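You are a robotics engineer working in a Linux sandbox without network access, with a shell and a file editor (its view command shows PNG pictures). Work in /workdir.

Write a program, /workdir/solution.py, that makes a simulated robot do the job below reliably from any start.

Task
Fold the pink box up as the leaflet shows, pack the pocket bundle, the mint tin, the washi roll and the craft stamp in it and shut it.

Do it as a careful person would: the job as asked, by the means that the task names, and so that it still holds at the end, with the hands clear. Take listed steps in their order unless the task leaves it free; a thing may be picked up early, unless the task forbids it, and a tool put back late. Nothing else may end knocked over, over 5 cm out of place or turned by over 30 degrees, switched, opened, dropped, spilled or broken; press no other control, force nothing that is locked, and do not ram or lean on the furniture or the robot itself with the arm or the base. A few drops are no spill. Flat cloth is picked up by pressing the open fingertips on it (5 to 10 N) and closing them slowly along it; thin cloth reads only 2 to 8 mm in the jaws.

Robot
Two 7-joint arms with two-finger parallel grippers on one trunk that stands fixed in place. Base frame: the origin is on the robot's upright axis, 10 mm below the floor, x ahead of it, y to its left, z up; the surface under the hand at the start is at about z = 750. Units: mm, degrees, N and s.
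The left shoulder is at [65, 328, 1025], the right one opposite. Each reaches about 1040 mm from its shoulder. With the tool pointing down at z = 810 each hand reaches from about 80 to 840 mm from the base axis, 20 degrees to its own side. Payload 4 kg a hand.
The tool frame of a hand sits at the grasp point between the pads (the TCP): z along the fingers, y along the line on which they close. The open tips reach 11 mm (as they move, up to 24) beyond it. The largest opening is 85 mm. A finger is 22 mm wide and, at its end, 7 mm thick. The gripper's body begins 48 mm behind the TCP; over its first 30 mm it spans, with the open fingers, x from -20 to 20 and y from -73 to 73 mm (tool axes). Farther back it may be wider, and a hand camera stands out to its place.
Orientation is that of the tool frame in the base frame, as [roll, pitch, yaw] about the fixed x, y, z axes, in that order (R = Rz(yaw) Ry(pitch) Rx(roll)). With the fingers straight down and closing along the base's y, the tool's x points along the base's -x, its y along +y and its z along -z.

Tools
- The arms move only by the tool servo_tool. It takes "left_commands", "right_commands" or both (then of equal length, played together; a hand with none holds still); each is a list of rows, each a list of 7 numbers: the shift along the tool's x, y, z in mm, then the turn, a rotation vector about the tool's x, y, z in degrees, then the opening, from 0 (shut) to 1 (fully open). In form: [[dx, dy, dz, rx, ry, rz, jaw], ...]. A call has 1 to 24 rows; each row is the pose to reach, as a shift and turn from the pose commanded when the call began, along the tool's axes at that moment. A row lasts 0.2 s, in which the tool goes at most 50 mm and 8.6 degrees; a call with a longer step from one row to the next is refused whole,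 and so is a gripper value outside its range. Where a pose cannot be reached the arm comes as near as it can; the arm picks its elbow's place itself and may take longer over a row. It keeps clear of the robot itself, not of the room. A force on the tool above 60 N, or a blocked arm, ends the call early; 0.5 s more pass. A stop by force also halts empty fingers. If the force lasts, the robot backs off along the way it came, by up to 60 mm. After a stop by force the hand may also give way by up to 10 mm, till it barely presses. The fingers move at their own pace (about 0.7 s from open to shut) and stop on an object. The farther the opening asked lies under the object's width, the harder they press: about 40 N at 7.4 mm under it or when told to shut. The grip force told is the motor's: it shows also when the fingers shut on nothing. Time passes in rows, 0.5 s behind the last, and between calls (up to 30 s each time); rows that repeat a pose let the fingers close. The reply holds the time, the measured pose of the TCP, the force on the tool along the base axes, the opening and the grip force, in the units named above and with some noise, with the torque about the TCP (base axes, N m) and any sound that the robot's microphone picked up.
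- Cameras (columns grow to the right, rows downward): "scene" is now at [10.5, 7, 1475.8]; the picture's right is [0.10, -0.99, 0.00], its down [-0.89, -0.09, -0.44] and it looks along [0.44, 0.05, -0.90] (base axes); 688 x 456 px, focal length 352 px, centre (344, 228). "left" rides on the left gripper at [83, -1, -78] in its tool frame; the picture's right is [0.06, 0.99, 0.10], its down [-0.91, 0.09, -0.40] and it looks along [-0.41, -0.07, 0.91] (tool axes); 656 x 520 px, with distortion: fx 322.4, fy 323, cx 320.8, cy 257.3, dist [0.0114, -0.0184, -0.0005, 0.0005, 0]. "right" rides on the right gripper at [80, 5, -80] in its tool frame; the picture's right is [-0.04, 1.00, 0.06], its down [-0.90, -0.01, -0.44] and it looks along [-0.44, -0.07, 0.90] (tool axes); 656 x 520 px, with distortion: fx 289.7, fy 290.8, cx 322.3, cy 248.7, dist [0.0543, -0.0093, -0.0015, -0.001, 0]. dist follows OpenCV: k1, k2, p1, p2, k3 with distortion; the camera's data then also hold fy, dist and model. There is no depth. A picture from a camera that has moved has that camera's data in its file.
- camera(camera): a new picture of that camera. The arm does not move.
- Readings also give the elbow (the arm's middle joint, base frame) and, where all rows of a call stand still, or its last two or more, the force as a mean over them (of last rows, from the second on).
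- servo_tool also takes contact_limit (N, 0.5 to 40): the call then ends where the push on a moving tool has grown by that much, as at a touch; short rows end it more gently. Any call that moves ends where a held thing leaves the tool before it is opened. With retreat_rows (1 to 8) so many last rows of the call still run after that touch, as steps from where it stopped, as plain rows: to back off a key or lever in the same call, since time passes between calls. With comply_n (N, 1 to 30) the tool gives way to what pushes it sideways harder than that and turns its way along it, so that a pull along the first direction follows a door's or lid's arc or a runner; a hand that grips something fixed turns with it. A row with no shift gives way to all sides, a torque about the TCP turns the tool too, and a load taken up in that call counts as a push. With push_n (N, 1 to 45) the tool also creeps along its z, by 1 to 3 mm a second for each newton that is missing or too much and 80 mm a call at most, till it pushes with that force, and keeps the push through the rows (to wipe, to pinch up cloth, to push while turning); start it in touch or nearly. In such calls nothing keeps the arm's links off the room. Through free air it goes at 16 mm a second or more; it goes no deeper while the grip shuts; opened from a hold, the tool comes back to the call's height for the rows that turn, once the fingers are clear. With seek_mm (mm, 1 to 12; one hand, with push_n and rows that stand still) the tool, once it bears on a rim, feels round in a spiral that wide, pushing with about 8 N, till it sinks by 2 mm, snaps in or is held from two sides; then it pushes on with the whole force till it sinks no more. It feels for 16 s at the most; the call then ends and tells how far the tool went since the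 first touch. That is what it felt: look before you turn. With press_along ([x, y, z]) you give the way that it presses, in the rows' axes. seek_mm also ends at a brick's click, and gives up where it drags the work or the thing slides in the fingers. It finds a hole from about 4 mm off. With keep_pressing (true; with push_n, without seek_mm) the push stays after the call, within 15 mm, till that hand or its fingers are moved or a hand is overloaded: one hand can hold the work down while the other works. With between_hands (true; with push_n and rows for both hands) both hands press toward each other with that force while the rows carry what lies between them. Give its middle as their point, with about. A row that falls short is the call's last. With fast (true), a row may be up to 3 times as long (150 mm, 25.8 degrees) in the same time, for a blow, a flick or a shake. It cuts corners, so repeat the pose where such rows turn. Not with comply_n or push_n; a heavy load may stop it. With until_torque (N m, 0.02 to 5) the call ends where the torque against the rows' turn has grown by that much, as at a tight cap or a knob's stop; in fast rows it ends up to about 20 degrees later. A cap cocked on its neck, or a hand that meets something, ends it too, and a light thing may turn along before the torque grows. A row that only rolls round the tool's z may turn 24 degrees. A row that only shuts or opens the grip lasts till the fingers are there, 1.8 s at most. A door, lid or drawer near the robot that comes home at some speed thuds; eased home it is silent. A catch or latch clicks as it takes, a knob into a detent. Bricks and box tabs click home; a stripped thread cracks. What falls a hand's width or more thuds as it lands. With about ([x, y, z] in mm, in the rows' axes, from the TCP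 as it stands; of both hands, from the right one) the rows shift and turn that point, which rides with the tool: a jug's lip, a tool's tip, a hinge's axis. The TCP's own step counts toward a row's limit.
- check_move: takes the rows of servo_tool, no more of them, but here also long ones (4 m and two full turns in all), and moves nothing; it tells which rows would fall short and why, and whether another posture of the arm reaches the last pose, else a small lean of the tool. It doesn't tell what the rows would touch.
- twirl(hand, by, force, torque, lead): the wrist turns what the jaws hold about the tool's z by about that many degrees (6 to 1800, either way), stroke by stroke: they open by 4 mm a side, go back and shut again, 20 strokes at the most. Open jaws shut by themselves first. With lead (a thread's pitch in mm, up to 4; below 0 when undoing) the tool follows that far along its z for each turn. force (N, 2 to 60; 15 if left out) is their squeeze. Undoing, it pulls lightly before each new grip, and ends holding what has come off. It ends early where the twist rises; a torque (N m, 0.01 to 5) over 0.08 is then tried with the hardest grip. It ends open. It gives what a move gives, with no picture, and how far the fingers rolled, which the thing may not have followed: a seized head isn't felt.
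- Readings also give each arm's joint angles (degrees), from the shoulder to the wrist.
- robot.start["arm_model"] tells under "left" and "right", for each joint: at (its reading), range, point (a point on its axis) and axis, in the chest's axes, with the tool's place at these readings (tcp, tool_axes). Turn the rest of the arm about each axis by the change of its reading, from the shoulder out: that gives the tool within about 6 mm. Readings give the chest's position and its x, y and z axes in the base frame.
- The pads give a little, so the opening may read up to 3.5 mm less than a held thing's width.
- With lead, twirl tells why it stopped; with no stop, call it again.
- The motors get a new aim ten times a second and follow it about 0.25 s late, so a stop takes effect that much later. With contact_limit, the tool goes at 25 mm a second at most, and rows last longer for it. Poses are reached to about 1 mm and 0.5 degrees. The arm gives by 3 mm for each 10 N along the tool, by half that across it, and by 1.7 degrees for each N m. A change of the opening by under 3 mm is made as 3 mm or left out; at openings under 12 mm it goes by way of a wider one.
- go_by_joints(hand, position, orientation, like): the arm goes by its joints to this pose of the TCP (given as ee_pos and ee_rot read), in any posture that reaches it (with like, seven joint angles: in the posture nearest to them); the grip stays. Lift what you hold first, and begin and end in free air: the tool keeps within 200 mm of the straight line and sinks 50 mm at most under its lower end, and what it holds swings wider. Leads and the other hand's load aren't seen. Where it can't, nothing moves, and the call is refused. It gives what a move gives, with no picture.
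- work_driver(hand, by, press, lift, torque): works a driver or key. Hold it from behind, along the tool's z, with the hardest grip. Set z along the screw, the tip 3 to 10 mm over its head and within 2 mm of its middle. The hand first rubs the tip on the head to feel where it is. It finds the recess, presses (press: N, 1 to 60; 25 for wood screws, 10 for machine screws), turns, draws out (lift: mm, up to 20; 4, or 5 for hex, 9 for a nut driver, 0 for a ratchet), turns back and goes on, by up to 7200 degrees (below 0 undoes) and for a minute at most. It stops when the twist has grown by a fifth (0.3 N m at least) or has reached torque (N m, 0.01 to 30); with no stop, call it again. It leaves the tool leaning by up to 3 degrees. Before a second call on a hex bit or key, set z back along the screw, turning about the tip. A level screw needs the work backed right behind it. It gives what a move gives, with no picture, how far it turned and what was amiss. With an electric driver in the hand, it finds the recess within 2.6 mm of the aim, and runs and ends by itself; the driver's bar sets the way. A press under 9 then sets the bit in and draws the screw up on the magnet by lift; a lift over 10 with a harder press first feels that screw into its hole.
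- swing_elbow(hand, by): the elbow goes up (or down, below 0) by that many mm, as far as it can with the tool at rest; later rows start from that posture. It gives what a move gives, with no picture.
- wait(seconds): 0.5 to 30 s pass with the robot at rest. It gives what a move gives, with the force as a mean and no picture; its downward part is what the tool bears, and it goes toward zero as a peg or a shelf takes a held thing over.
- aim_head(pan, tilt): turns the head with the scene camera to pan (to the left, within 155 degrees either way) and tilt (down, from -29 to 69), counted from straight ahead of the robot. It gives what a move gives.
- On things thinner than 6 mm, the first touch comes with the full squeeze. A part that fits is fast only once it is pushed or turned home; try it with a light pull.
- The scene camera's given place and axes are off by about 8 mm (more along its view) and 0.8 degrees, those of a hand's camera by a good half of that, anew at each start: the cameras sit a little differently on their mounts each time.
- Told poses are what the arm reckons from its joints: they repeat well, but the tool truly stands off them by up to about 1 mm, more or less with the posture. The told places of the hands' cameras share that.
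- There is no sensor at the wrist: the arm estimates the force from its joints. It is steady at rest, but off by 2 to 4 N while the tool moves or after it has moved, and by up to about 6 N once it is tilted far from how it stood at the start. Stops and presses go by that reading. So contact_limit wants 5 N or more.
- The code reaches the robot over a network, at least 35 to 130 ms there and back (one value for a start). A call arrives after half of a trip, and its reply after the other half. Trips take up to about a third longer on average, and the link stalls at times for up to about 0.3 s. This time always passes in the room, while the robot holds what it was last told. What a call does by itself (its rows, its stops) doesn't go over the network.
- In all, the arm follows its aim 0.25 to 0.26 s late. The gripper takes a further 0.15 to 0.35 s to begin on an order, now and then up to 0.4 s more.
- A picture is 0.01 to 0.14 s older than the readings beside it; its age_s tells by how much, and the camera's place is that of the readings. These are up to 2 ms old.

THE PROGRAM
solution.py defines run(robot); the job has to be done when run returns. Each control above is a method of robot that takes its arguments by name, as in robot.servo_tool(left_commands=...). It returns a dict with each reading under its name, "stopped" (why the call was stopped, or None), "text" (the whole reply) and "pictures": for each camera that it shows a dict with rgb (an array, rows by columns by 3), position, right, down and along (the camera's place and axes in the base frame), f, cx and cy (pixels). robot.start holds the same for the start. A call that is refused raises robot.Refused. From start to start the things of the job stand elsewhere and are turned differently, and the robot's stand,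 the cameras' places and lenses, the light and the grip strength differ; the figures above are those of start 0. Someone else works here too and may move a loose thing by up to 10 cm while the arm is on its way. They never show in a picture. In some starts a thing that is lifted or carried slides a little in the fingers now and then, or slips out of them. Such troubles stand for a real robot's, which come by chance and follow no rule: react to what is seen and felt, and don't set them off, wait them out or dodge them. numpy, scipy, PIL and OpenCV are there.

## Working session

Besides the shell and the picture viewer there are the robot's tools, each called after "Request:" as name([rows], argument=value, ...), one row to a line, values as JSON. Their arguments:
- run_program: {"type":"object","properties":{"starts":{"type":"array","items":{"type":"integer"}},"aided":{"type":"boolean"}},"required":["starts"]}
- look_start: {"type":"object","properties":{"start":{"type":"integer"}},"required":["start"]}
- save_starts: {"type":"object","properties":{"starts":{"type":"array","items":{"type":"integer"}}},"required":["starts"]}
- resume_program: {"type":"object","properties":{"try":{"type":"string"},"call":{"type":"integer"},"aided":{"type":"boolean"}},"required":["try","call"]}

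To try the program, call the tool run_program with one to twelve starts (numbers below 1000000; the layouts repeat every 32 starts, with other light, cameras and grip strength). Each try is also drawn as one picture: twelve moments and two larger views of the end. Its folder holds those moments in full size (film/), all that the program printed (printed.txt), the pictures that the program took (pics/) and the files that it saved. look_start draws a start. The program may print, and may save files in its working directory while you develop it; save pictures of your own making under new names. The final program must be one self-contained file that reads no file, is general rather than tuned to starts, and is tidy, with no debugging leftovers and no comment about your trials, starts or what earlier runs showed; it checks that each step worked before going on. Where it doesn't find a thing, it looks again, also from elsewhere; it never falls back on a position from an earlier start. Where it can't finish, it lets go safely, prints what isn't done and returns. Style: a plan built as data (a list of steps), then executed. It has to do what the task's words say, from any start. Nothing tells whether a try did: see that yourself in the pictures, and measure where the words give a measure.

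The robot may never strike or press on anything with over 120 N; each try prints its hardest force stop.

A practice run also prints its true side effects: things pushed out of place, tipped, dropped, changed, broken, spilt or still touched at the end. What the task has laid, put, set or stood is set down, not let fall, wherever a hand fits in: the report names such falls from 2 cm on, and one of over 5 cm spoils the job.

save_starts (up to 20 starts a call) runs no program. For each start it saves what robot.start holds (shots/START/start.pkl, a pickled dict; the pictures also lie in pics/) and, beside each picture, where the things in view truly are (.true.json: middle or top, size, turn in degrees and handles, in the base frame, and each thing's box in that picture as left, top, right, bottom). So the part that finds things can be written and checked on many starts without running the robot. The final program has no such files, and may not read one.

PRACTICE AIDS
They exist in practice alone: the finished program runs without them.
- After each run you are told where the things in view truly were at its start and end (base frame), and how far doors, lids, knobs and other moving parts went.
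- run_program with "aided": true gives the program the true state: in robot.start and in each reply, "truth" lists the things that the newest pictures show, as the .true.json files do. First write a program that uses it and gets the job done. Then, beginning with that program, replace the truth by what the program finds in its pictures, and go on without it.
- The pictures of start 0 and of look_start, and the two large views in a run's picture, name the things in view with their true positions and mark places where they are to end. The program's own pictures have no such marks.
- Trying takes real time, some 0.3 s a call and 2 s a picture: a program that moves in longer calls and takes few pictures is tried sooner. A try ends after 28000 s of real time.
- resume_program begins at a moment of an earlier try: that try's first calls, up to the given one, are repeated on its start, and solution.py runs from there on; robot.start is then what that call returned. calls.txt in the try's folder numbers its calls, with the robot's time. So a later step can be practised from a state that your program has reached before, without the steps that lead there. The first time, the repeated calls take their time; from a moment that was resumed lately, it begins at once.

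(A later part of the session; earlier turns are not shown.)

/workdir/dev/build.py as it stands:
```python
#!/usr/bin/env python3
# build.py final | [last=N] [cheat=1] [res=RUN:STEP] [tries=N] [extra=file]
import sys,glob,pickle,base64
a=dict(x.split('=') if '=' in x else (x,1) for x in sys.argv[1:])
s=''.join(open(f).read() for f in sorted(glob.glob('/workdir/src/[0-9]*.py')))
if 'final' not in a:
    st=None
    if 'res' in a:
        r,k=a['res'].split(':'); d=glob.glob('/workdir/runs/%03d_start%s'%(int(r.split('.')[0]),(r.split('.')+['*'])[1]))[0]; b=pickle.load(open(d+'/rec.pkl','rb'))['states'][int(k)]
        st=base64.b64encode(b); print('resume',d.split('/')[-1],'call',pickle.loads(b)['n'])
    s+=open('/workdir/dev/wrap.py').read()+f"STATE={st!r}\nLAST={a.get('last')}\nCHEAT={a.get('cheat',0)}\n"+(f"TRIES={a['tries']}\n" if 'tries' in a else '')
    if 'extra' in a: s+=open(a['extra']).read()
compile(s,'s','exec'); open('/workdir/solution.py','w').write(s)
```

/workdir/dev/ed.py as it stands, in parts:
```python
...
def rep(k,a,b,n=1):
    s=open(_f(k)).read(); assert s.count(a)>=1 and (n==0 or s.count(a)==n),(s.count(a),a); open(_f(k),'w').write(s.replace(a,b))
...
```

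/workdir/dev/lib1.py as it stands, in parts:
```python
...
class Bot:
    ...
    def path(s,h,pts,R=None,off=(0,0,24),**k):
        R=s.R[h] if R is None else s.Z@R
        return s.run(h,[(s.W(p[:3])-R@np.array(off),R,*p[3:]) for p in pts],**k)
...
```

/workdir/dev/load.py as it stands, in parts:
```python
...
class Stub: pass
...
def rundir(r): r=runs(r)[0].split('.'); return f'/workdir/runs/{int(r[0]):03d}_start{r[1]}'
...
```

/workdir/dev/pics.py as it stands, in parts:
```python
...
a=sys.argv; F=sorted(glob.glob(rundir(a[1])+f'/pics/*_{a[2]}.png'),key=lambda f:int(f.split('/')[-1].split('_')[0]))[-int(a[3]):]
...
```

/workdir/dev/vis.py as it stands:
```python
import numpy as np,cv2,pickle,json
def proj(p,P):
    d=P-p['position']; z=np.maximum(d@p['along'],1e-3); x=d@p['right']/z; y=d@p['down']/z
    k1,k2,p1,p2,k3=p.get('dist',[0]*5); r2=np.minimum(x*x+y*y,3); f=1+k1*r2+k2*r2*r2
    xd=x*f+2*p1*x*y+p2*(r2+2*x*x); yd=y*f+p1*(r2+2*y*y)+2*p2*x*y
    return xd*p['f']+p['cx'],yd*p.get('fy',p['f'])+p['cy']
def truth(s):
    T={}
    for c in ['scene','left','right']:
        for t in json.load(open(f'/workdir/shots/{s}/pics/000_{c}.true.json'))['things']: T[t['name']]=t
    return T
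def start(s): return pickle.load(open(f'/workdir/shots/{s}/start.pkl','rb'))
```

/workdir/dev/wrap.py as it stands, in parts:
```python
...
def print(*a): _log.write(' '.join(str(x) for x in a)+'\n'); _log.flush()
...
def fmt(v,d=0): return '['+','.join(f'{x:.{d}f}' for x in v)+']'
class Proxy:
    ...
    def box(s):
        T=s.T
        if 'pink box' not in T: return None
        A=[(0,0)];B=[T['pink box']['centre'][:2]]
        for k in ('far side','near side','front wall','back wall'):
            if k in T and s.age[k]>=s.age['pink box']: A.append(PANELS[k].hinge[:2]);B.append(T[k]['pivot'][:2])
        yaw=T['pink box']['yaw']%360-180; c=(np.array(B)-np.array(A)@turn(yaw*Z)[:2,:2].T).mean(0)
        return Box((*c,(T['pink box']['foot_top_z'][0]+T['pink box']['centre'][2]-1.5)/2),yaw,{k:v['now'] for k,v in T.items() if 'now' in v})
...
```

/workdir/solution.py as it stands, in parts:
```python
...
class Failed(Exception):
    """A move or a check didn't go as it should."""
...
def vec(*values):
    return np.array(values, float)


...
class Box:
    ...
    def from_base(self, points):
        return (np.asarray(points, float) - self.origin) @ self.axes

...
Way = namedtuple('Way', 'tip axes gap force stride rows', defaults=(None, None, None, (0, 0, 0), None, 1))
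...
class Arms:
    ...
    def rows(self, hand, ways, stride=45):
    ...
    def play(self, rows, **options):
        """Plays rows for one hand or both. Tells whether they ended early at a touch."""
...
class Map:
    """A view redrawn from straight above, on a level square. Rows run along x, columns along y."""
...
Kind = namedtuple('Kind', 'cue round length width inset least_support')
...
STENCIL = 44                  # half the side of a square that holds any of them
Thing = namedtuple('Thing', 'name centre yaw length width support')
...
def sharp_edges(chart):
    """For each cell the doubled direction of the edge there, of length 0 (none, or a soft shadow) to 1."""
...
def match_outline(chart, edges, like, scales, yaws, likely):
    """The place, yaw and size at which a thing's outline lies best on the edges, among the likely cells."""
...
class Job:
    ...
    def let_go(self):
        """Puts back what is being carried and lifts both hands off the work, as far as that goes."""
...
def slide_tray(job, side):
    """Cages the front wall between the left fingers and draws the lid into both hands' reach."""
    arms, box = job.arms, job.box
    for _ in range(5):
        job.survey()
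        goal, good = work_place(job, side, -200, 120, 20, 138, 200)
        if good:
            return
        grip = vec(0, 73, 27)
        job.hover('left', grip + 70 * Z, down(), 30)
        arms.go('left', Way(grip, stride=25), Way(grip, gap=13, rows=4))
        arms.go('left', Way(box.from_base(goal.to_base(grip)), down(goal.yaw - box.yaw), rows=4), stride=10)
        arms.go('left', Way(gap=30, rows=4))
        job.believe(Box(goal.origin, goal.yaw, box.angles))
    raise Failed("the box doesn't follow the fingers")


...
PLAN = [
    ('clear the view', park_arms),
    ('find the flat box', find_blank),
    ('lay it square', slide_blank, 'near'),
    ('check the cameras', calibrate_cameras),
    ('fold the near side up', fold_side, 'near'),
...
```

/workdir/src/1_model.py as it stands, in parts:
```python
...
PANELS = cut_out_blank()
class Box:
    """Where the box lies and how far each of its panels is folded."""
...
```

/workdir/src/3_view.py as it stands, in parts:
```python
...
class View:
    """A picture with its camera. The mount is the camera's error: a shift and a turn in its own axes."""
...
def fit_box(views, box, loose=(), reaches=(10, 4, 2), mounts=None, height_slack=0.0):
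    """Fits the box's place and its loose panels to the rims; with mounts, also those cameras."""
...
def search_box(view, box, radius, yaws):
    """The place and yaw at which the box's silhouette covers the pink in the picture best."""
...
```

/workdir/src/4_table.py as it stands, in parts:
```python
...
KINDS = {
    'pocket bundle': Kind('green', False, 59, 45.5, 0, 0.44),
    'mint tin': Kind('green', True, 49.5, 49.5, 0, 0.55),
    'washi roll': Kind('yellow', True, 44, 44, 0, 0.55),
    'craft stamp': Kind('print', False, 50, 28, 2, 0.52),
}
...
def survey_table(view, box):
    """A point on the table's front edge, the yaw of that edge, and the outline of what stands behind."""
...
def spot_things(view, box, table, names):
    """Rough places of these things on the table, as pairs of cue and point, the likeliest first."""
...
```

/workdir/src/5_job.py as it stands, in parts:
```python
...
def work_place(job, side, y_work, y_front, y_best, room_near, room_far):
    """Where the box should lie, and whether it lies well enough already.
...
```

View /workdir/runs/063_start225/film.png

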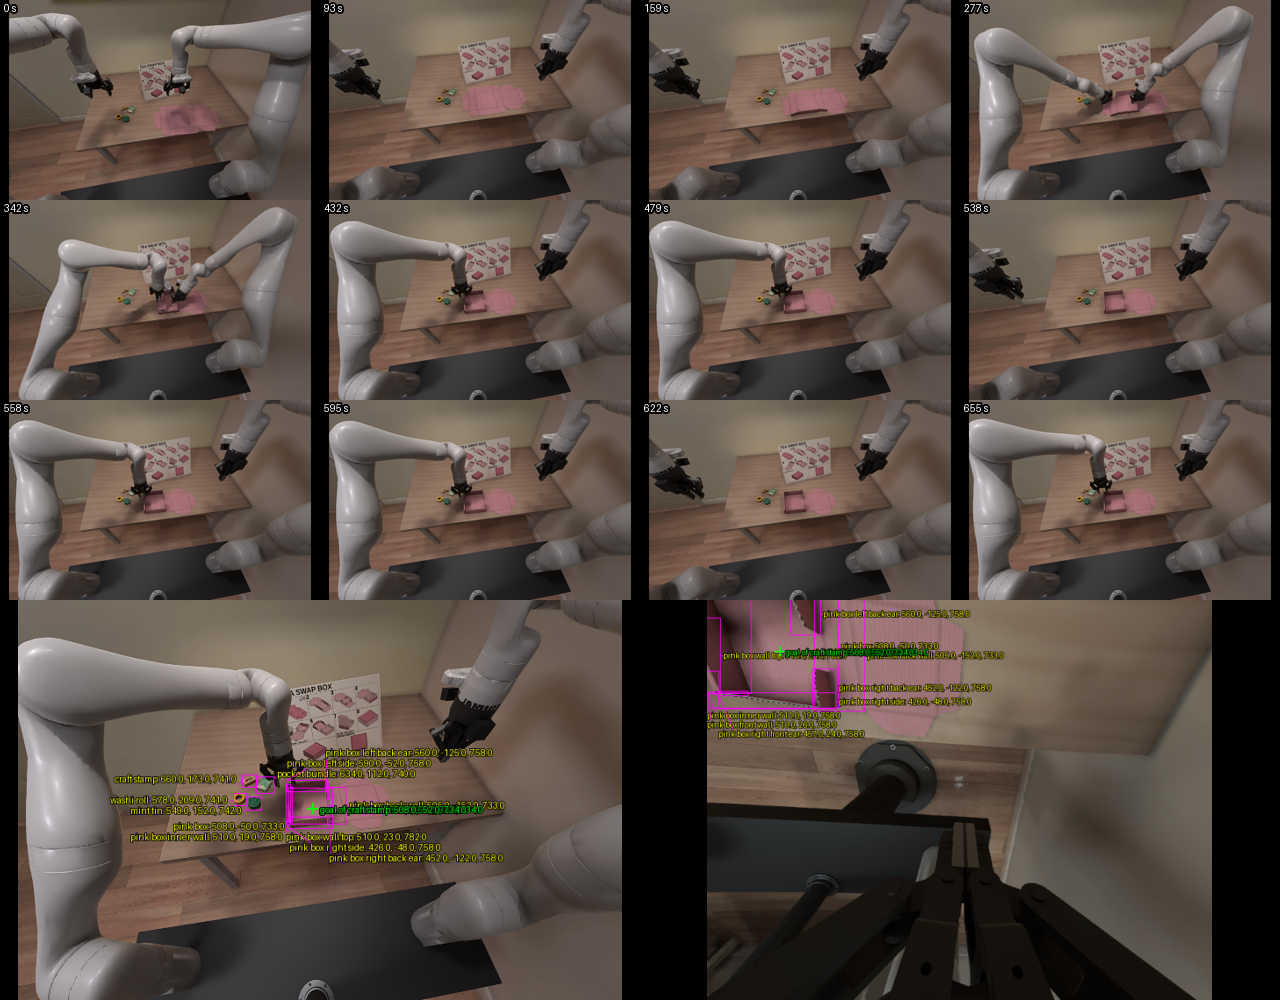

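View /workdir/runs/063_start235/film.png

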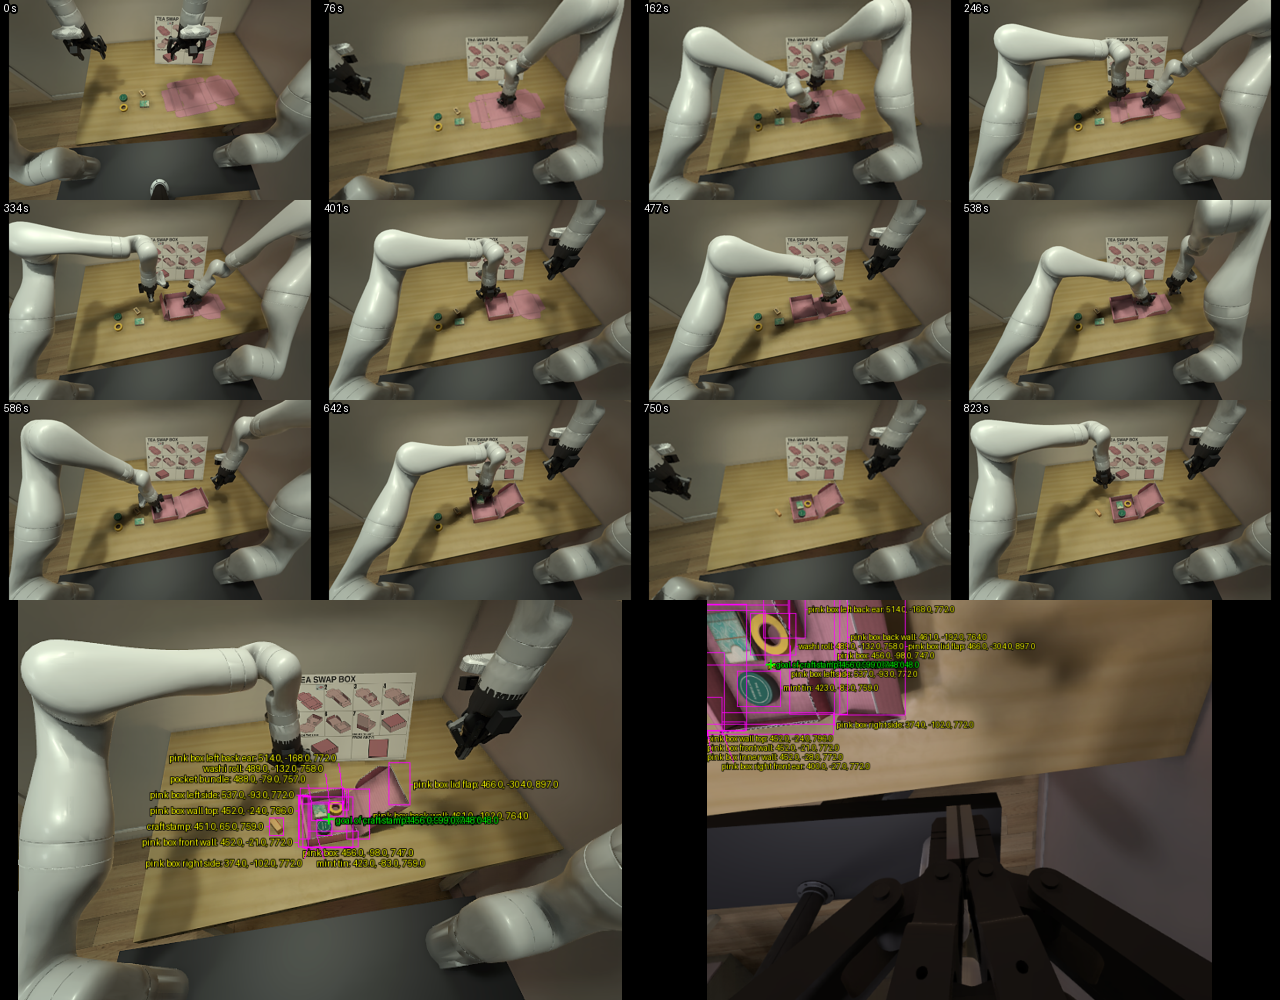

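```bash
cd /workdir && cat dev/load.py dev/pics.py dev/ed.py; ls dev; dev/L 62.5 13; dev/L 62.5 15; dev/L 62.23 13; dev/L 62.23 15
```

```text
import glob,sys,time,pickle,json,os
for f in sorted(glob.glob('/workdir/src/[0-9]*.py')): exec(compile(open(f).read(),f,'exec'))
sys.path.insert(0,'/workdir/dev')
from vis import truth,start
np.set_printoptions(precision=1,suppress=True,linewidth=170)
_S=start(3)
class Stub: pass
def arms_of(reading,box=None,model=None):
    r=Stub(); r.start={'arm_model':model or _S['arm_model'],**reading}; return Arms(r,box or Box())
def draw(view,box,scale=2,reach=2):
    im=cv2.resize(view.picture['rgb'][...,::-1].copy(),None,fx=scale,fy=scale,interpolation=cv2.INTER_CUBIC)
    m=match_rims(view,box,reach)
    if m is None: return im
    A,T=stacked_frames(box); px=view.project(np.einsum('nij,nj->ni',A[m.panel],m.point)+T[m.panel])
    for p,s in zip(px,m.strength): cv2.circle(im,tuple(int(round(x)) for x in (p+.5)*scale-.5),1,(0,255,0) if s>.6 else (255,0,0),-1)
    return im
def runs(*rs): return [f"{int(d.split('/')[-1][:3])}.{d.split('start')[-1]}" for r in rs for d in sorted(glob.glob('/workdir/runs/%03d_start%s'%(int(str(r).split('.')[0]),(str(r).split('.')+['*'])[1])),key=lambda d:int(d.split('start')[-1]))]
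def rundir(r): r=runs(r)[0].split('.'); return f'/workdir/runs/{int(r[0]):03d}_start{r[1]}'
def recs(r):
    R=pickle.load(open(rundir(r)+'/rec.pkl','rb'))['rec']; F=sorted(glob.glob(rundir(r)+'/pics/*.png'),key=lambda f:int(f.split('/')[-1].split('_')[0])); V=[x for x in R if x['kind']=='view']
    assert len(F)>=len(V),(len(F),len(V))
    for x,f in zip(V,F[-len(V):]): assert x['cam'] in f; x['file']=f
    return R
def getview(r,x,mount=None):
    rgb=cv2.imread(x['file'])[...,::-1]
    v=View(x['cam'],{**x['pic'],'rgb':rgb},x['balls'],x['mount'] if mount is None else mount); v.n=x['n']; v.rec=x; return v
def vrecs(r): return {x['n']:x for x in recs(r) if x['kind']=='view'}
def sheet(ims,cols,f='/workdir/v/a.png'):
    H=max(i.shape[0] for i in ims);W=max(i.shape[1] for i in ims); M=np.zeros((-(-len(ims)//cols)*H,cols*W,3),'u1')
    for k,i in enumerate(ims): M[k//cols*H:k//cols*H+i.shape[0],k%cols*W:k%cols*W+i.shape[1]]=i
    cv2.imwrite(f,M)
def edge_res(V,box,D):
    A,T=stacked_frames(box)
    for m in match_all(V,box,3):
        px=m.view.project(np.einsum('nij,nj->ni',A[m.panel],m.point)+T[m.panel]); r=((m.pixel-px)*m.across).sum(1)/((m.slack-.5)/.6)
        for k,p,x,s in zip(m.panel,m.point,r,m.strength):
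            i=np.argmin(norm((RIM_POINT-p)[:,:2])+99*(RIM_PANEL!=k)); o=RIM_OUT[i]
            if s>.6: D.setdefault((list(PANELS)[k].replace('near ','').replace('far ',''),round(float(o[0]*np.sign(p[0])),2)+0,round(float(o[1]),2)+0),[]).append(x)
    return D
exec(open('/workdir/dev/load.py').read())
# pics.py run cam lastN [cols] [x0 y0 x1 y1]
a=sys.argv; F=sorted(glob.glob(rundir(a[1])+f'/pics/*_{a[2]}.png'),key=lambda f:int(f.split('/')[-1].split('_')[0]))[-int(a[3]):]
x0,y0,x1,y1=map(int,a[5:9]) if len(a)>5 else (0,0,999,999)
sheet([np.uint8(255*(cv2.imread(f)[y0:y1,x0:x1]/255)**.6) for f in F],int(a[4]))
import re,glob
def _f(k): return glob.glob(f'/workdir/src/{k}_*.py')[0] if isinstance(k,int) else '/workdir/'+k
def rep(k,a,b,n=1):
    s=open(_f(k)).read(); assert s.count(a)>=1 and (n==0 or s.count(a)==n),(s.count(a),a); open(_f(k),'w').write(s.replace(a,b))
def fn(k,name,new):
    "replace a def (top level or method) by new text"
    s=open(_f(k)).read(); m=re.search(r'^( *)(def|class) '+name+r'\b',s,re.M); assert m,name; ind=len(m.group(1))
    e=re.compile(r'\n+(?= {0,%d}[^ \n])|\n*\Z'%ind).search(s,m.end())
    open(_f(k),'w').write(s[:m.start()]+(new.strip('\n')+s[e.start():] if new else s[e.end():]))
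L
build.py
cues.py
ed.py
exp_back.py
exp_close.py
exp_roll.py
exp_straddle.py
exp_wait.py
exp_wings.py
fitc.py
kin.py
lib0.py
lib1.py
lib2.py
lk.py
load.py
log.sh
mont.py
ortho.py
pics.py
relook.py
slots.py
surv.py
tab.py
things.py
vis.py
wrap.py
== 13 slide_tray near #209 t=393 [553,-113,731]5.4 s1.00 e[1.0,0.0,-0.3,-0.6] 
    .210 l[-125.7,495.5,340.7] F[-0,0,1] r[-195.2,-238.9,337.6] F[-0,0,0] 
  look #211 t=397 [553,-113,731]5.3 s1.00 e[1.6,-0.1,-0.3,-0.7] 
    .212 l[0.2,72.1,97.8] F[-0,1,0] g30.1 
  look #214 t=402 [550,-112,731]5.8 s0.98 e[-1.6,0.5,-0.3,-0.2] 
    .215 l[0.0,72.4,96.7] F[1,0,1] g30.1 
    .216 l[-0.6,72.5,27.1] F[0,1,1] g12.8 
    .217 l[-14.6,171.1,26.9] F[1,-1,1] g12.8 wt=90 box[-5.4,96.5,1.2]
    .218 l[-14.4,170.8,27.8] F[1,-1,0] g30.1 
    .219 l[-100.0,399.2,340.2] F[-0,-1,1] g30.1 r[-187.0,-333.3,337.3] F[-0,1,0] 
  look #220 t=414 [537,-17,731]6.3 s0.99 e[1.6,0.3,-0.3,-0.7] 
done: draw the lid into reach
== 15 slide_tray far #256 t=465 [539,-16,731]6.0 s0.98 e[1.2,0.3,-0.3,0.0] 
    .257 l[-117.6,399.4,339.7] F[1,-0,0] r[-194.5,-334.4,337.4] F[-0,2,1] 
  look #258 t=470 [540,-16,731]6.1 s0.99 e[1.6,-0.1,-0.3,0.1] 
done: make room behind the lid
== 13 slide_tray near #208 t=402 [445,-228,741]-0.7 s0.99 e[1.4,0.6,-0.4,0.3] 
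    .209 l[-73.0,598.0,328.3] F[-1,-1,-0] r[-62.8,-141.3,327.5] F[0,0,-2] 
  look #210 t=407 [445,-228,741]-0.7 s0.98 e[1.8,0.2,-0.4,0.3] 
    .211 l[0.2,73.2,96.7] F[0,-0,0] g30.1 
  look #213 t=411 [445,-227,741]-0.5 s0.97 e[1.3,0.9,-0.4,0.5] 
    .214 l[0.3,73.9,97.3] F[1,-1,0] g30.1 
    .215 l[-0.1,73.4,26.8] F[0,1,0] g12.8 
    .216 l[3.6,156.2,26.7] F[-1,-2,-0] g12.8 box[2.3,81.9,1.5]
    .217 l[3.5,156.0,27.5] F[-2,-2,-0] g30.1 
    .218 l[-57.1,518.0,327.7] F[-1,-2,0] g30.1 r[-77.6,-220.6,327.7] F[2,-1,-2] 
  look #219 t=424 [448,-145,741]1.4 s1.00 e[0.8,0.6,-0.4,0.4] 
done: draw the lid into reach
== 15 slide_tray far #245 t=464 [449,-145,741]1.0 s0.97 e[-0.1,0.6,-0.4,0.0] 
    .246 l[-60.3,516.5,327.4] F[-0,-0,0] r[-72.4,-222.6,328.1] F[1,-1,-2] 
  look #247 t=470 [450,-145,741]1.3 s1.00 e[0.9,0.7,-0.4,0.3] 
done: make room behind the lid
```

```bash
cd /workdir && ls runs/063_start235/pics | grep png | tail -40 | tr '\n' ' '; cat runs/063_start235/pics/$(ls runs/063_start235/pics | grep json | tail -1)
```

```text
352_left.png 353_right.png 360_scene.png 361_left.png 362_right.png 364_scene.png 366_left.png 368_left.png 373_scene.png 374_left.png 380_left.png 382_left.png 384_left.png 386_left.png 392_scene.png 393_left.png 399_left.png 401_left.png 403_left.png 408_scene.png 409_left.png 415_left.png 417_left.png 419_left.png 427_left.png 430_scene.png 432_left.png 434_left.png 436_left.png 438_left.png 440_left.png 442_left.png 444_left.png 448_left.png 451_left.png 453_left.png 455_left.png 457_left.png 459_left.png 461_left.png {"position": [627.5, 2.4, 961.1], "right": [0.0175, -0.9998, 0.0084], "down": [-0.8774, -0.0114, 0.4797], "along": [-0.4795, -0.0157, -0.8774], "f": 279.4, "cx": 333.4, "cy": 261.7, "fy": 279.9, "dist": [0.0388, -0.0041, -0.0012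, -0.0007, 0], "model": "radial", "age_s": 0.022}
```

```bash
cd /workdir && cat > dev/fin.py <<'EOF'
# helpers for runs of the final build (no rec.pkl): views from pics + json
exec(open('/workdir/dev/load.py').read())
def fview(r,n):
    f=glob.glob(rundir(r)+f'/pics/{n:03d}_*.png')[0]; cam=f[:-4].split('_')[-1]
    p=json.load(open(f[:-3]+'json')); p['rgb']=cv2.imread(f)[...,::-1]
    return View(cam,p,np.zeros((0,4)),np.zeros(6))
def fnums(r,cam): return sorted(int(f.split('/')[-1].split('_')[0]) for f in glob.glob(rundir(r)+f'/pics/*_{cam}.png'))
EOF
cat > /tmp/a.py <<'EOF'
exec(open('/workdir/dev/fin.py').read())
ang={k:90 for k in PANELS if 'ear' in k or 'side' in k or k in('front wall','wall top','inner wall')}
for n in fnums('63.225','scene')[-32:]:
    v=fview('63.225',n)
    if os.path.exists(rundir('63.225')+f'/pics/{n+1:03d}_left.png'): continue
    b=fit_box([v],search_box(v,Box((508,-50,731.5),0,ang),160,range(-20,21,2)))
    j=Stub(); j.box=b; j.table=survey_table(v,b); j.spots=spot_things(v,b,j.table,list(KINDS))
    g,good=work_place(j,'near',-200,120,20,138,200)
    print(n,b.origin,round(b.yaw,1),'goal',g.origin,round(g.yaw,1),good,'edge',j.table.edge,[(c,p[:2].round()) for c,p in j.spots][:0])
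EOF
python3 /tmp/a.py; python3 dev/pics.py 63.235 left 16 4 && python3 -c "
import cv2; a=cv2.imread('/workdir/v/a.png'); cv2.imwrite('/workdir/v/a.png',cv2.resize(a,None,fx=.55,fy=.55,interpolation=cv2.INTER_AREA))"
```

```text
241 [ 504.3 -128.7  731.5] 0.2 goal [531.8 -37.  731.5] 0.8 False edge [ 381.8 -128.7  731.5] []
250 [520.  -37.7 731.5] -1.1 goal [532.  -36.  731.5] 0.8 False edge [380.  -37.7 731.5] []
259 [520.2 -36.9 731.5] -1.0 goal [532.1 -35.2 731.5] 0.8 False edge [380.2 -36.9 731.5] []
268 [520.1 -36.4 731.5] -1.0 goal [532.2 -37.2 731.5] 0.8 False edge [380.1 -36.4 731.5] []
277 [520.2 -36.4 731.5] -1.0 goal [532.3 -37.2 731.5] 0.8 False edge [380.2 -36.4 731.5] []
289 [520.5 -36.1 731.5] -1.1 goal [532.5 -36.9 731.5] 0.8 False edge [380.5 -36.1 731.5] []
298 [520.2 -36.2 731.5] -1.1 goal [532.1 -37.  731.5] 0.8 False edge [380.2 -36.2 731.5] []
307 [520.3 -36.2 731.5] -1.0 goal [532.2 -37.  731.5] 0.8 False edge [380.3 -36.2 731.5] []
316 [520.2 -36.  731.5] -1.0 goal [532.2 -36.8 731.5] 0.8 False edge [380.2 -36.  731.5] []
325 [520.2 -36.  731.5] -1.0 goal [532.2 -36.8 731.5] 0.8 False edge [380.2 -36.  731.5] []
337 [520.3 -35.7 731.5] -1.0 goal [532.4 -36.5 731.5] 0.8 False edge [380.3 -35.7 731.5] []
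346 [520.3 -35.9 731.5] -1.0 goal [532.2 -36.7 731.5] 0.8 False edge [380.3 -35.9 731.5] []
355 [520.3 -36.  731.5] -1.0 goal [532.3 -36.8 731.5] 0.8 False edge [380.3 -36.  731.5] []
364 [520.1 -36.2 731.5] -1.0 goal [532.1 -37.  731.5] 0.8 False edge [380.1 -36.2 731.5] []
373 [520.4 -36.  731.5] -1.1 goal [532.4 -36.8 731.5] 0.8 False edge [380.4 -36.  731.5] []
```

View /workdir/v/a.png

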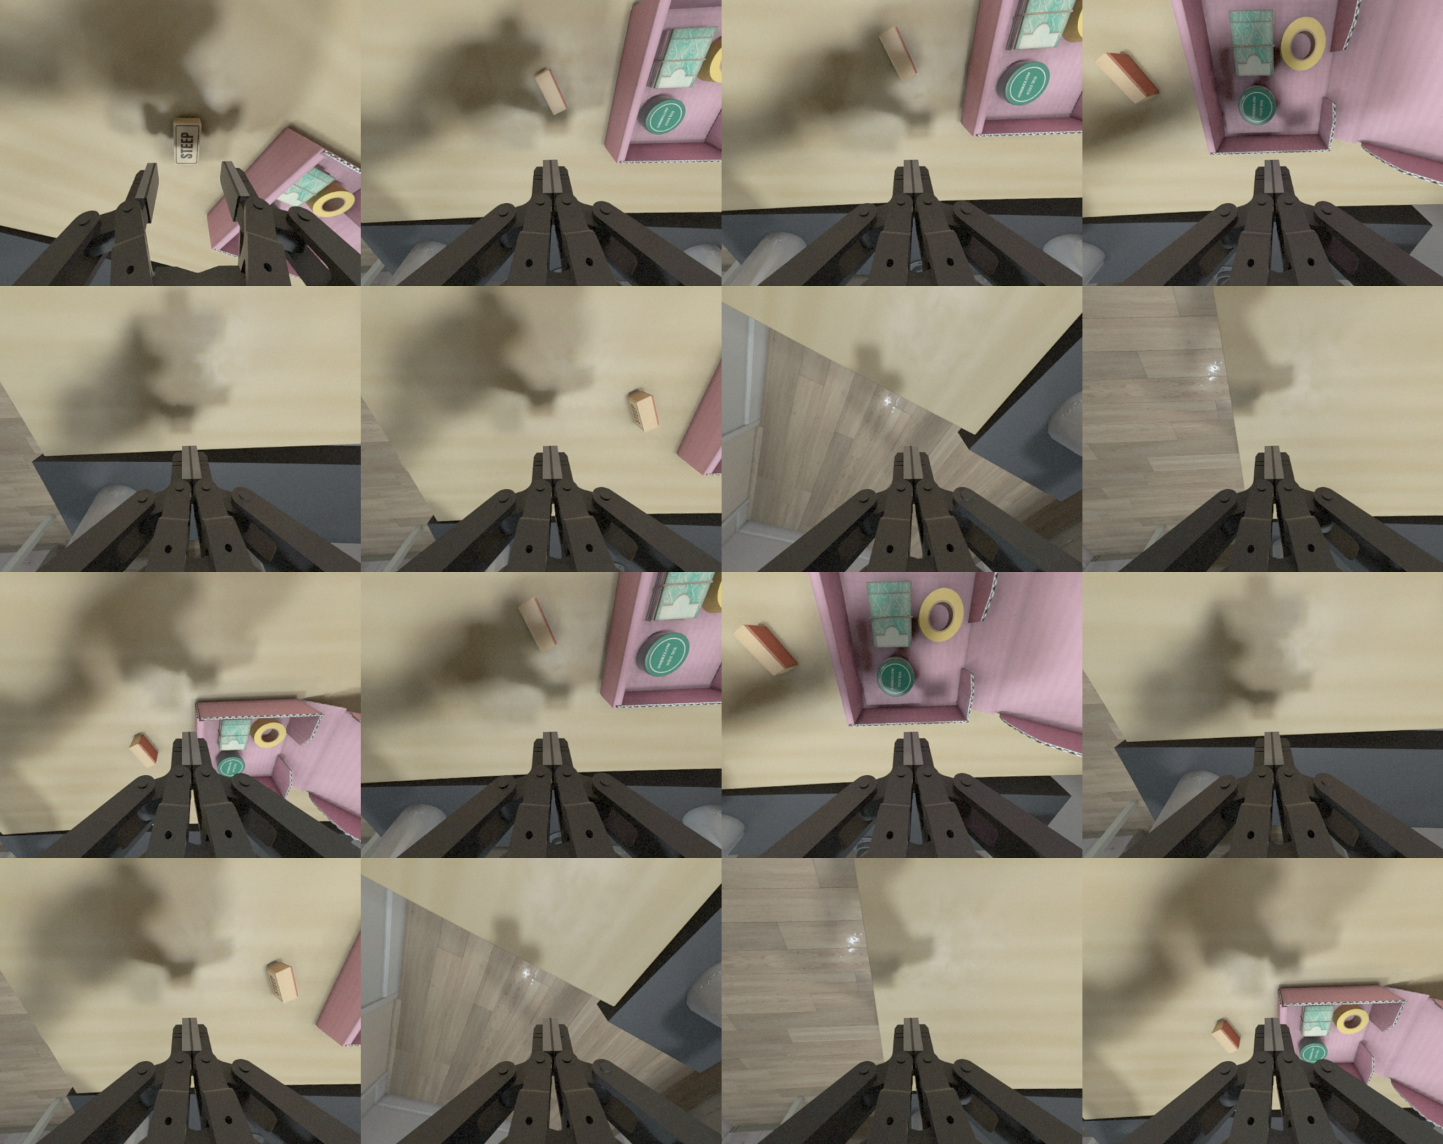

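```bash
cd /workdir && grep -l "pack the.*held thing\|slipped" runs/*/log.txt; dev/L 62.5 21 | head -40; for f in $(grep -l "pack the craft.*held thing" runs/*/log.txt); do echo $f; grep -B8 -A8 "pack the craft.*held thing" $f | cut -c1-170; done
```

```text
runs/060_start10/log.txt
runs/062_start5/log.txt
== 21 pack mint tin #356 t=650 [539,-16,731]5.6 s0.99 e[0.1,0.8,-0.3,-0.4] 
    .357 l[-88.3,283.6,116.3] F[1,-1,1] 
  thing #358 at [-27,283] stamp 0.70[-1,0]
    .359 l[24.3,167.1,115.6] F[-1,0,1] 
  thing #360 at [85,167] roll 0.80[-1,-1] tin 0.80[-1,0] stamp 0.58[1,0]
    .361 l[75.6,166.8,64.2] F[-0,0,0] g65.9 
    .363 l[76.0,167.2,7.4] F[1,1,4] g65.9 
    .364 l[75.9,167.4,8.7] F[0,2,0] g46.7  tin[76,168,15]-1
  #365 NOTE stopped in row 10 (left hand): the held thing left the tool; 
    .365 l[29.5,96.0,71.6] F[0,1,1] g39.2  tin[58,137,10]-6
pack the mint tin: a move was stopped (stopped in row 10 (left hand): the held thing left the tool; the commanded pose is now the measured one)
    .366 l[29.6,96.0,73.2] F[0,1,1] g49.3 
    .367 l[29.8,96.5,130.2] F[1,2,1] g49.3 
    .368 r[-192.0,-336.0,337.1] F[-2,1,2] 
== 21 pack mint tin #368 t=677 [539,-16,731]5.6 s0.99 e[0.1,0.8,-0.3,-0.4] 
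    .369 l[16.7,167.0,115.0] F[0,1,2] 
  thing #370 at [77,167] roll 0.80[0,-1] tin 0.80[-2,0] stamp 0.65[0,0]
    .371 l[-3.7,137.9,114.9] F[0,1,1] 
  thing #372 at [57,138] tin 0.79[-1,0] bundle 0.71[-1,-1] stamp 0.65[0,0]
    .373 l[57.2,137.9,62.4] F[-0,1,2] g65.9 
    .375 l[57.5,138.0,7.3] F[1,1,2] g65.6 
    .376 l[57.9,138.1,8.3] F[1,1,2] g46.4  tin[59,138,15]-6
    .377 l[-34.4,16.6,72.9] F[0,2,1] g46.4  tin[-34,16,80]-7/tilt11
    .378 l[-34.3,16.4,73.3] F[-0,1,2] g46.4 
  look #380 t=698 [539,-17,731]5.6 s0.99 e[-0.5,0.2,-0.3,-0.4] 
    .381 l[-34.0,16.3,73.2] F[0,1,1] g46.4 
    .382 l[-33.8,15.9,14.3] F[1,3,4] g46.4  tin[-32,15,21]-7/tilt11
    .383 l[-33.6,15.6,14.9] F[1,2,4] g55.2  tin[-33,15,13]-7
    .384 l[-30.7,11.9,36.8] F[-0,2,1] g55.2 
    .385 l[-93.5,16.1,114.5] F[2,1,2] 
  thing #386 at [-34,17] tin 0.80[-1,-1]
done: pack the mint tin
runs/060_start10/log.txt
== 23 pack craft stamp #394 t=714 [438,-148,737]2.7 s0.97 e[0.2,0.3,-0.5,-1.3] wall top=90/78 inner wall=90/101 back wall=52/24 lid=3/34 near wing=87/97 far wing=109/90
    .395 l[-13.0,202.2,115.5] F[-0,2,-2] 
  thing #396 at [47,201] stamp 0.67[1,1]
    .397 l[47.0,202.6,63.4] F[-0,2,1] g48.0 
    .399 l[46.8,202.7,7.1] F[-1,2,-0] g48.0 
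    .400 l[46.8,202.1,7.9] F[-0,3,-2] g28.1  stamp[46,200,12]-91
  #401 NOTE stopped in row 8 (left hand): the held thing left the tool; 
    .401 l[31.5,136.2,65.6] F[0,3,-3] g21.1  stamp[35,140,10]-104
pack the craft stamp: a move was stopped (stopped in row 8 (left hand): the held thing left the tool; the commanded pose is now the measured one)
    .402 l[31.4,136.3,65.8] F[0,3,-3] g31.2 
    .403 l[31.4,136.9,130.1] F[1,1,-1] g31.2 
    .404 r[-68.3,-220.0,332.7] F[0,1,-2] 
== 23 pack craft stamp #404 t=737 [438,-148,737]2.7 s0.97 e[0.2,0.6,-0.5,-1.3] wall top=90/78 inner wall=90/101 back wall=52/24 lid=3/34 near wing=87/97 far wing=109/90
    .405 l[-13.7,200.9,115.9] F[1,2,-2] 
  thing #406 at [47,201] stamp 0.67[1,0]
    .407 l[-23.1,140.7,115.1] F[1,4,-1] 
  thing #408 at [37,140] tin 0.78[-2,-2] bundle 0.67[-1,-2] stamp 0.66[0,0]
```

```bash
cd /workdir && python3 - <<'EOF'
import json,glob,numpy as np
D={}
for f in glob.glob('shots/*/pics/*.true.json')+glob.glob('shots/*/*.true.json'):
    t=json.load(open(f)); t=t['things'] if isinstance(t,dict) else t
    for k in t:
        if 'pink' not in k['name']: D.setdefault(k['name'],{})[f.split('/')[1]]=k
for n,v in D.items():
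    S=np.array([k['size'] for k in v.values()]); print(n,len(v),S.min(0),S.max(0)); 
print(list(D['craft stamp'].values())[0])
EOF
cat dev/things.py; cat dev/exp_wait.py
```

```text
pocket bundle 52 [55. 43. 17.] [63. 49. 20.]
mint tin 52 [46. 46. 18.] [53. 53. 22.]
washi roll 52 [41. 41. 17.] [48. 48. 19.]
craft stamp 52 [50. 28. 20.] [50. 28. 20.]
leaflet 15 [420. 193. 265.] [420. 193. 265.]
{'name': 'craft stamp', 'centre': [398.0, 171.0, 746.0], 'size': [50.0, 28.0, 20.0], 'yaw': 159.0, 'tilt': 0, 'foot_top_z': [736.0, 756.0], 'box': [254, 95, 298, 158]}
exec(open('/workdir/dev/load.py').read())
# things.py RUN... : rerun see_things on the recorded close views
for r in runs(*sys.argv[1:]):
    for n,x in vrecs(r).items():
        if 'place' not in x: continue
        v=getview(r,x); b=Box(**x['box']); f=see_things(v,b,Table(*x['table']),x['place']); T=x['T']
        print(r,n,*[f"{k.split()[1]} {t.support:.2f}"+(f" e{norm((t.centre-T[k]['centre'])[:2]):.0f}" if k in T else '') for k,t in f.items()],
              *[f"MISS {k}" for k in KINDS if k in T and k not in f and norm((x['place']-T[k]['centre'])[:2])<40])
def linger(job):
    job.box.angles.update({'back wall': 88, 'lid': 92, 'flap': 88}); job.loose=[]
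    for _ in range(3):
        job.look(); t=job.robot.box().angles; print('  linger',t['back wall'],t['lid'],t['flap'],t['wall top']); job.arms.wait(30)
PLAN.append(('linger',linger))
```

```bash
cd /workdir && cp solution.py dev/solution_063.py && python3 - <<'EOF'
import sys; sys.path.insert(0,'dev')
from ed import *
rep(6,'"""Cages the front wall between the left fingers and draws the lid into both hands\' reach."""','"""Takes the front wall between the left fingers and draws the lid into both hands\' reach."""')
rep(6,"Way(grip, gap=13, rows=4))","Way(grip, gap=8.5, rows=6))")
EOF
cat > /tmp/a.py <<'EOF'
exec(open('/workdir/dev/fin.py').read())
KINDS['plain']=Kind('print',False,50,28,0,0)
for n in (427,432,434,448,451):
    v=fview('63.235',n)
    chart=Map(v,vec(451,65,745.5+19),130+STENCIL,1); e=sharp_edges(chart)
    for L,W in ((52,21),(50,28),(52,18)):
        t=match_outline(chart,e,Thing('plain',None,0,L,W,0),(0.96,1,1.04),range(0,180,4),chart.seen)
        print(n,L,W,t.centre,t.yaw,round(t.length,1),round(t.support,2))
EOF
python3 /tmp/a.py
cat > dev/exp_drop.py <<'EOF'
# dev only: let each thing fall once or twice somewhere along its carry
import random
_set=set_in_box; _dropped={}
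def set_in_box(job,thing,grip):
    if _dropped.get(thing.name,0)>=DROPS: return _set(job,thing,grip)
    _dropped[thing.name]=_dropped.get(thing.name,0)+1
    rnd=random.Random(int(job.box.origin[0]*1000)+len(thing.name)); A=job.arms; play=A.play
    def fake(rows,**o):
        del A.play; r=rows['left']; k=rnd.randrange(3,len(r)); r=r+r[-1:]*4
        r=r[:k]+[(p,a,thing.width+8) for p,a,g in r[k:k+3]]; r+=r[-1:]*2
        play({'left':r}); print(f'DROP {thing.name} row {k} at',fmt(job.box.from_base(r[k+1][0])))
        play({'left':[(*r[-1][:2],thing.width-6)]*3}); raise Failed('dev drop')
    A.play=fake
    _set(job,thing,grip)
_seek=seek
def seek(job,name):
    try: return _seek(job,name)
    finally:
        t=job.robot.T.get(name)
        if t: print('TRUE',name,fmt(job.box.from_base(t['centre'])),'yaw',round(t['yaw']-job.box.yaw),'tilt',t.get('tilt'))
_pack=pack
def pack2(job,name):
    for _ in range(DROPS+2):
        try: return _pack(job,name)
        except (Failed,job.robot.Refused) as e:
            print('pack',name,e); job.let_go()
            if "isn't seen" in str(e): break
    print('GAVE UP',name)
PLAN[:]=[(t,pack2 if f is _pack else f,*a) for t,f,*a in PLAN]
DROPS=1
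EOF
python3 dev/build.py extra=dev/exp_drop.py last=24
```

```text
427 52 21 [450.   61.  764.5] 28 52.0 0.69
427 50 28 [446.   67.  764.5] 32 52.0 0.42
427 52 18 [449.   62.  764.5] 32 52.0 0.74
432 52 21 [451.   62.  764.5] 32 52.0 0.61
432 50 28 [472.  -64.  764.5] 96 52.0 0.37
432 52 18 [451.   63.  764.5] 32 52.0 0.64
434 52 21 [457.   52.  764.5] 24 49.9 0.54
434 50 28 [456.   51.  764.5] 16 48.0 0.41
434 52 18 [457.   50.  764.5] 24 49.9 0.56
448 52 21 [451.   62.  764.5] 32 52.0 0.61
448 50 28 [471.  -64.  764.5] 96 52.0 0.38
448 52 18 [450.   63.  764.5] 28 52.0 0.62
451 52 21 [457.   52.  764.5] 24 49.9 0.55
451 50 28 [456.   52.  764.5] 20 48.0 0.42
451 52 18 [457.   51.  764.5] 24 49.9 0.57
```

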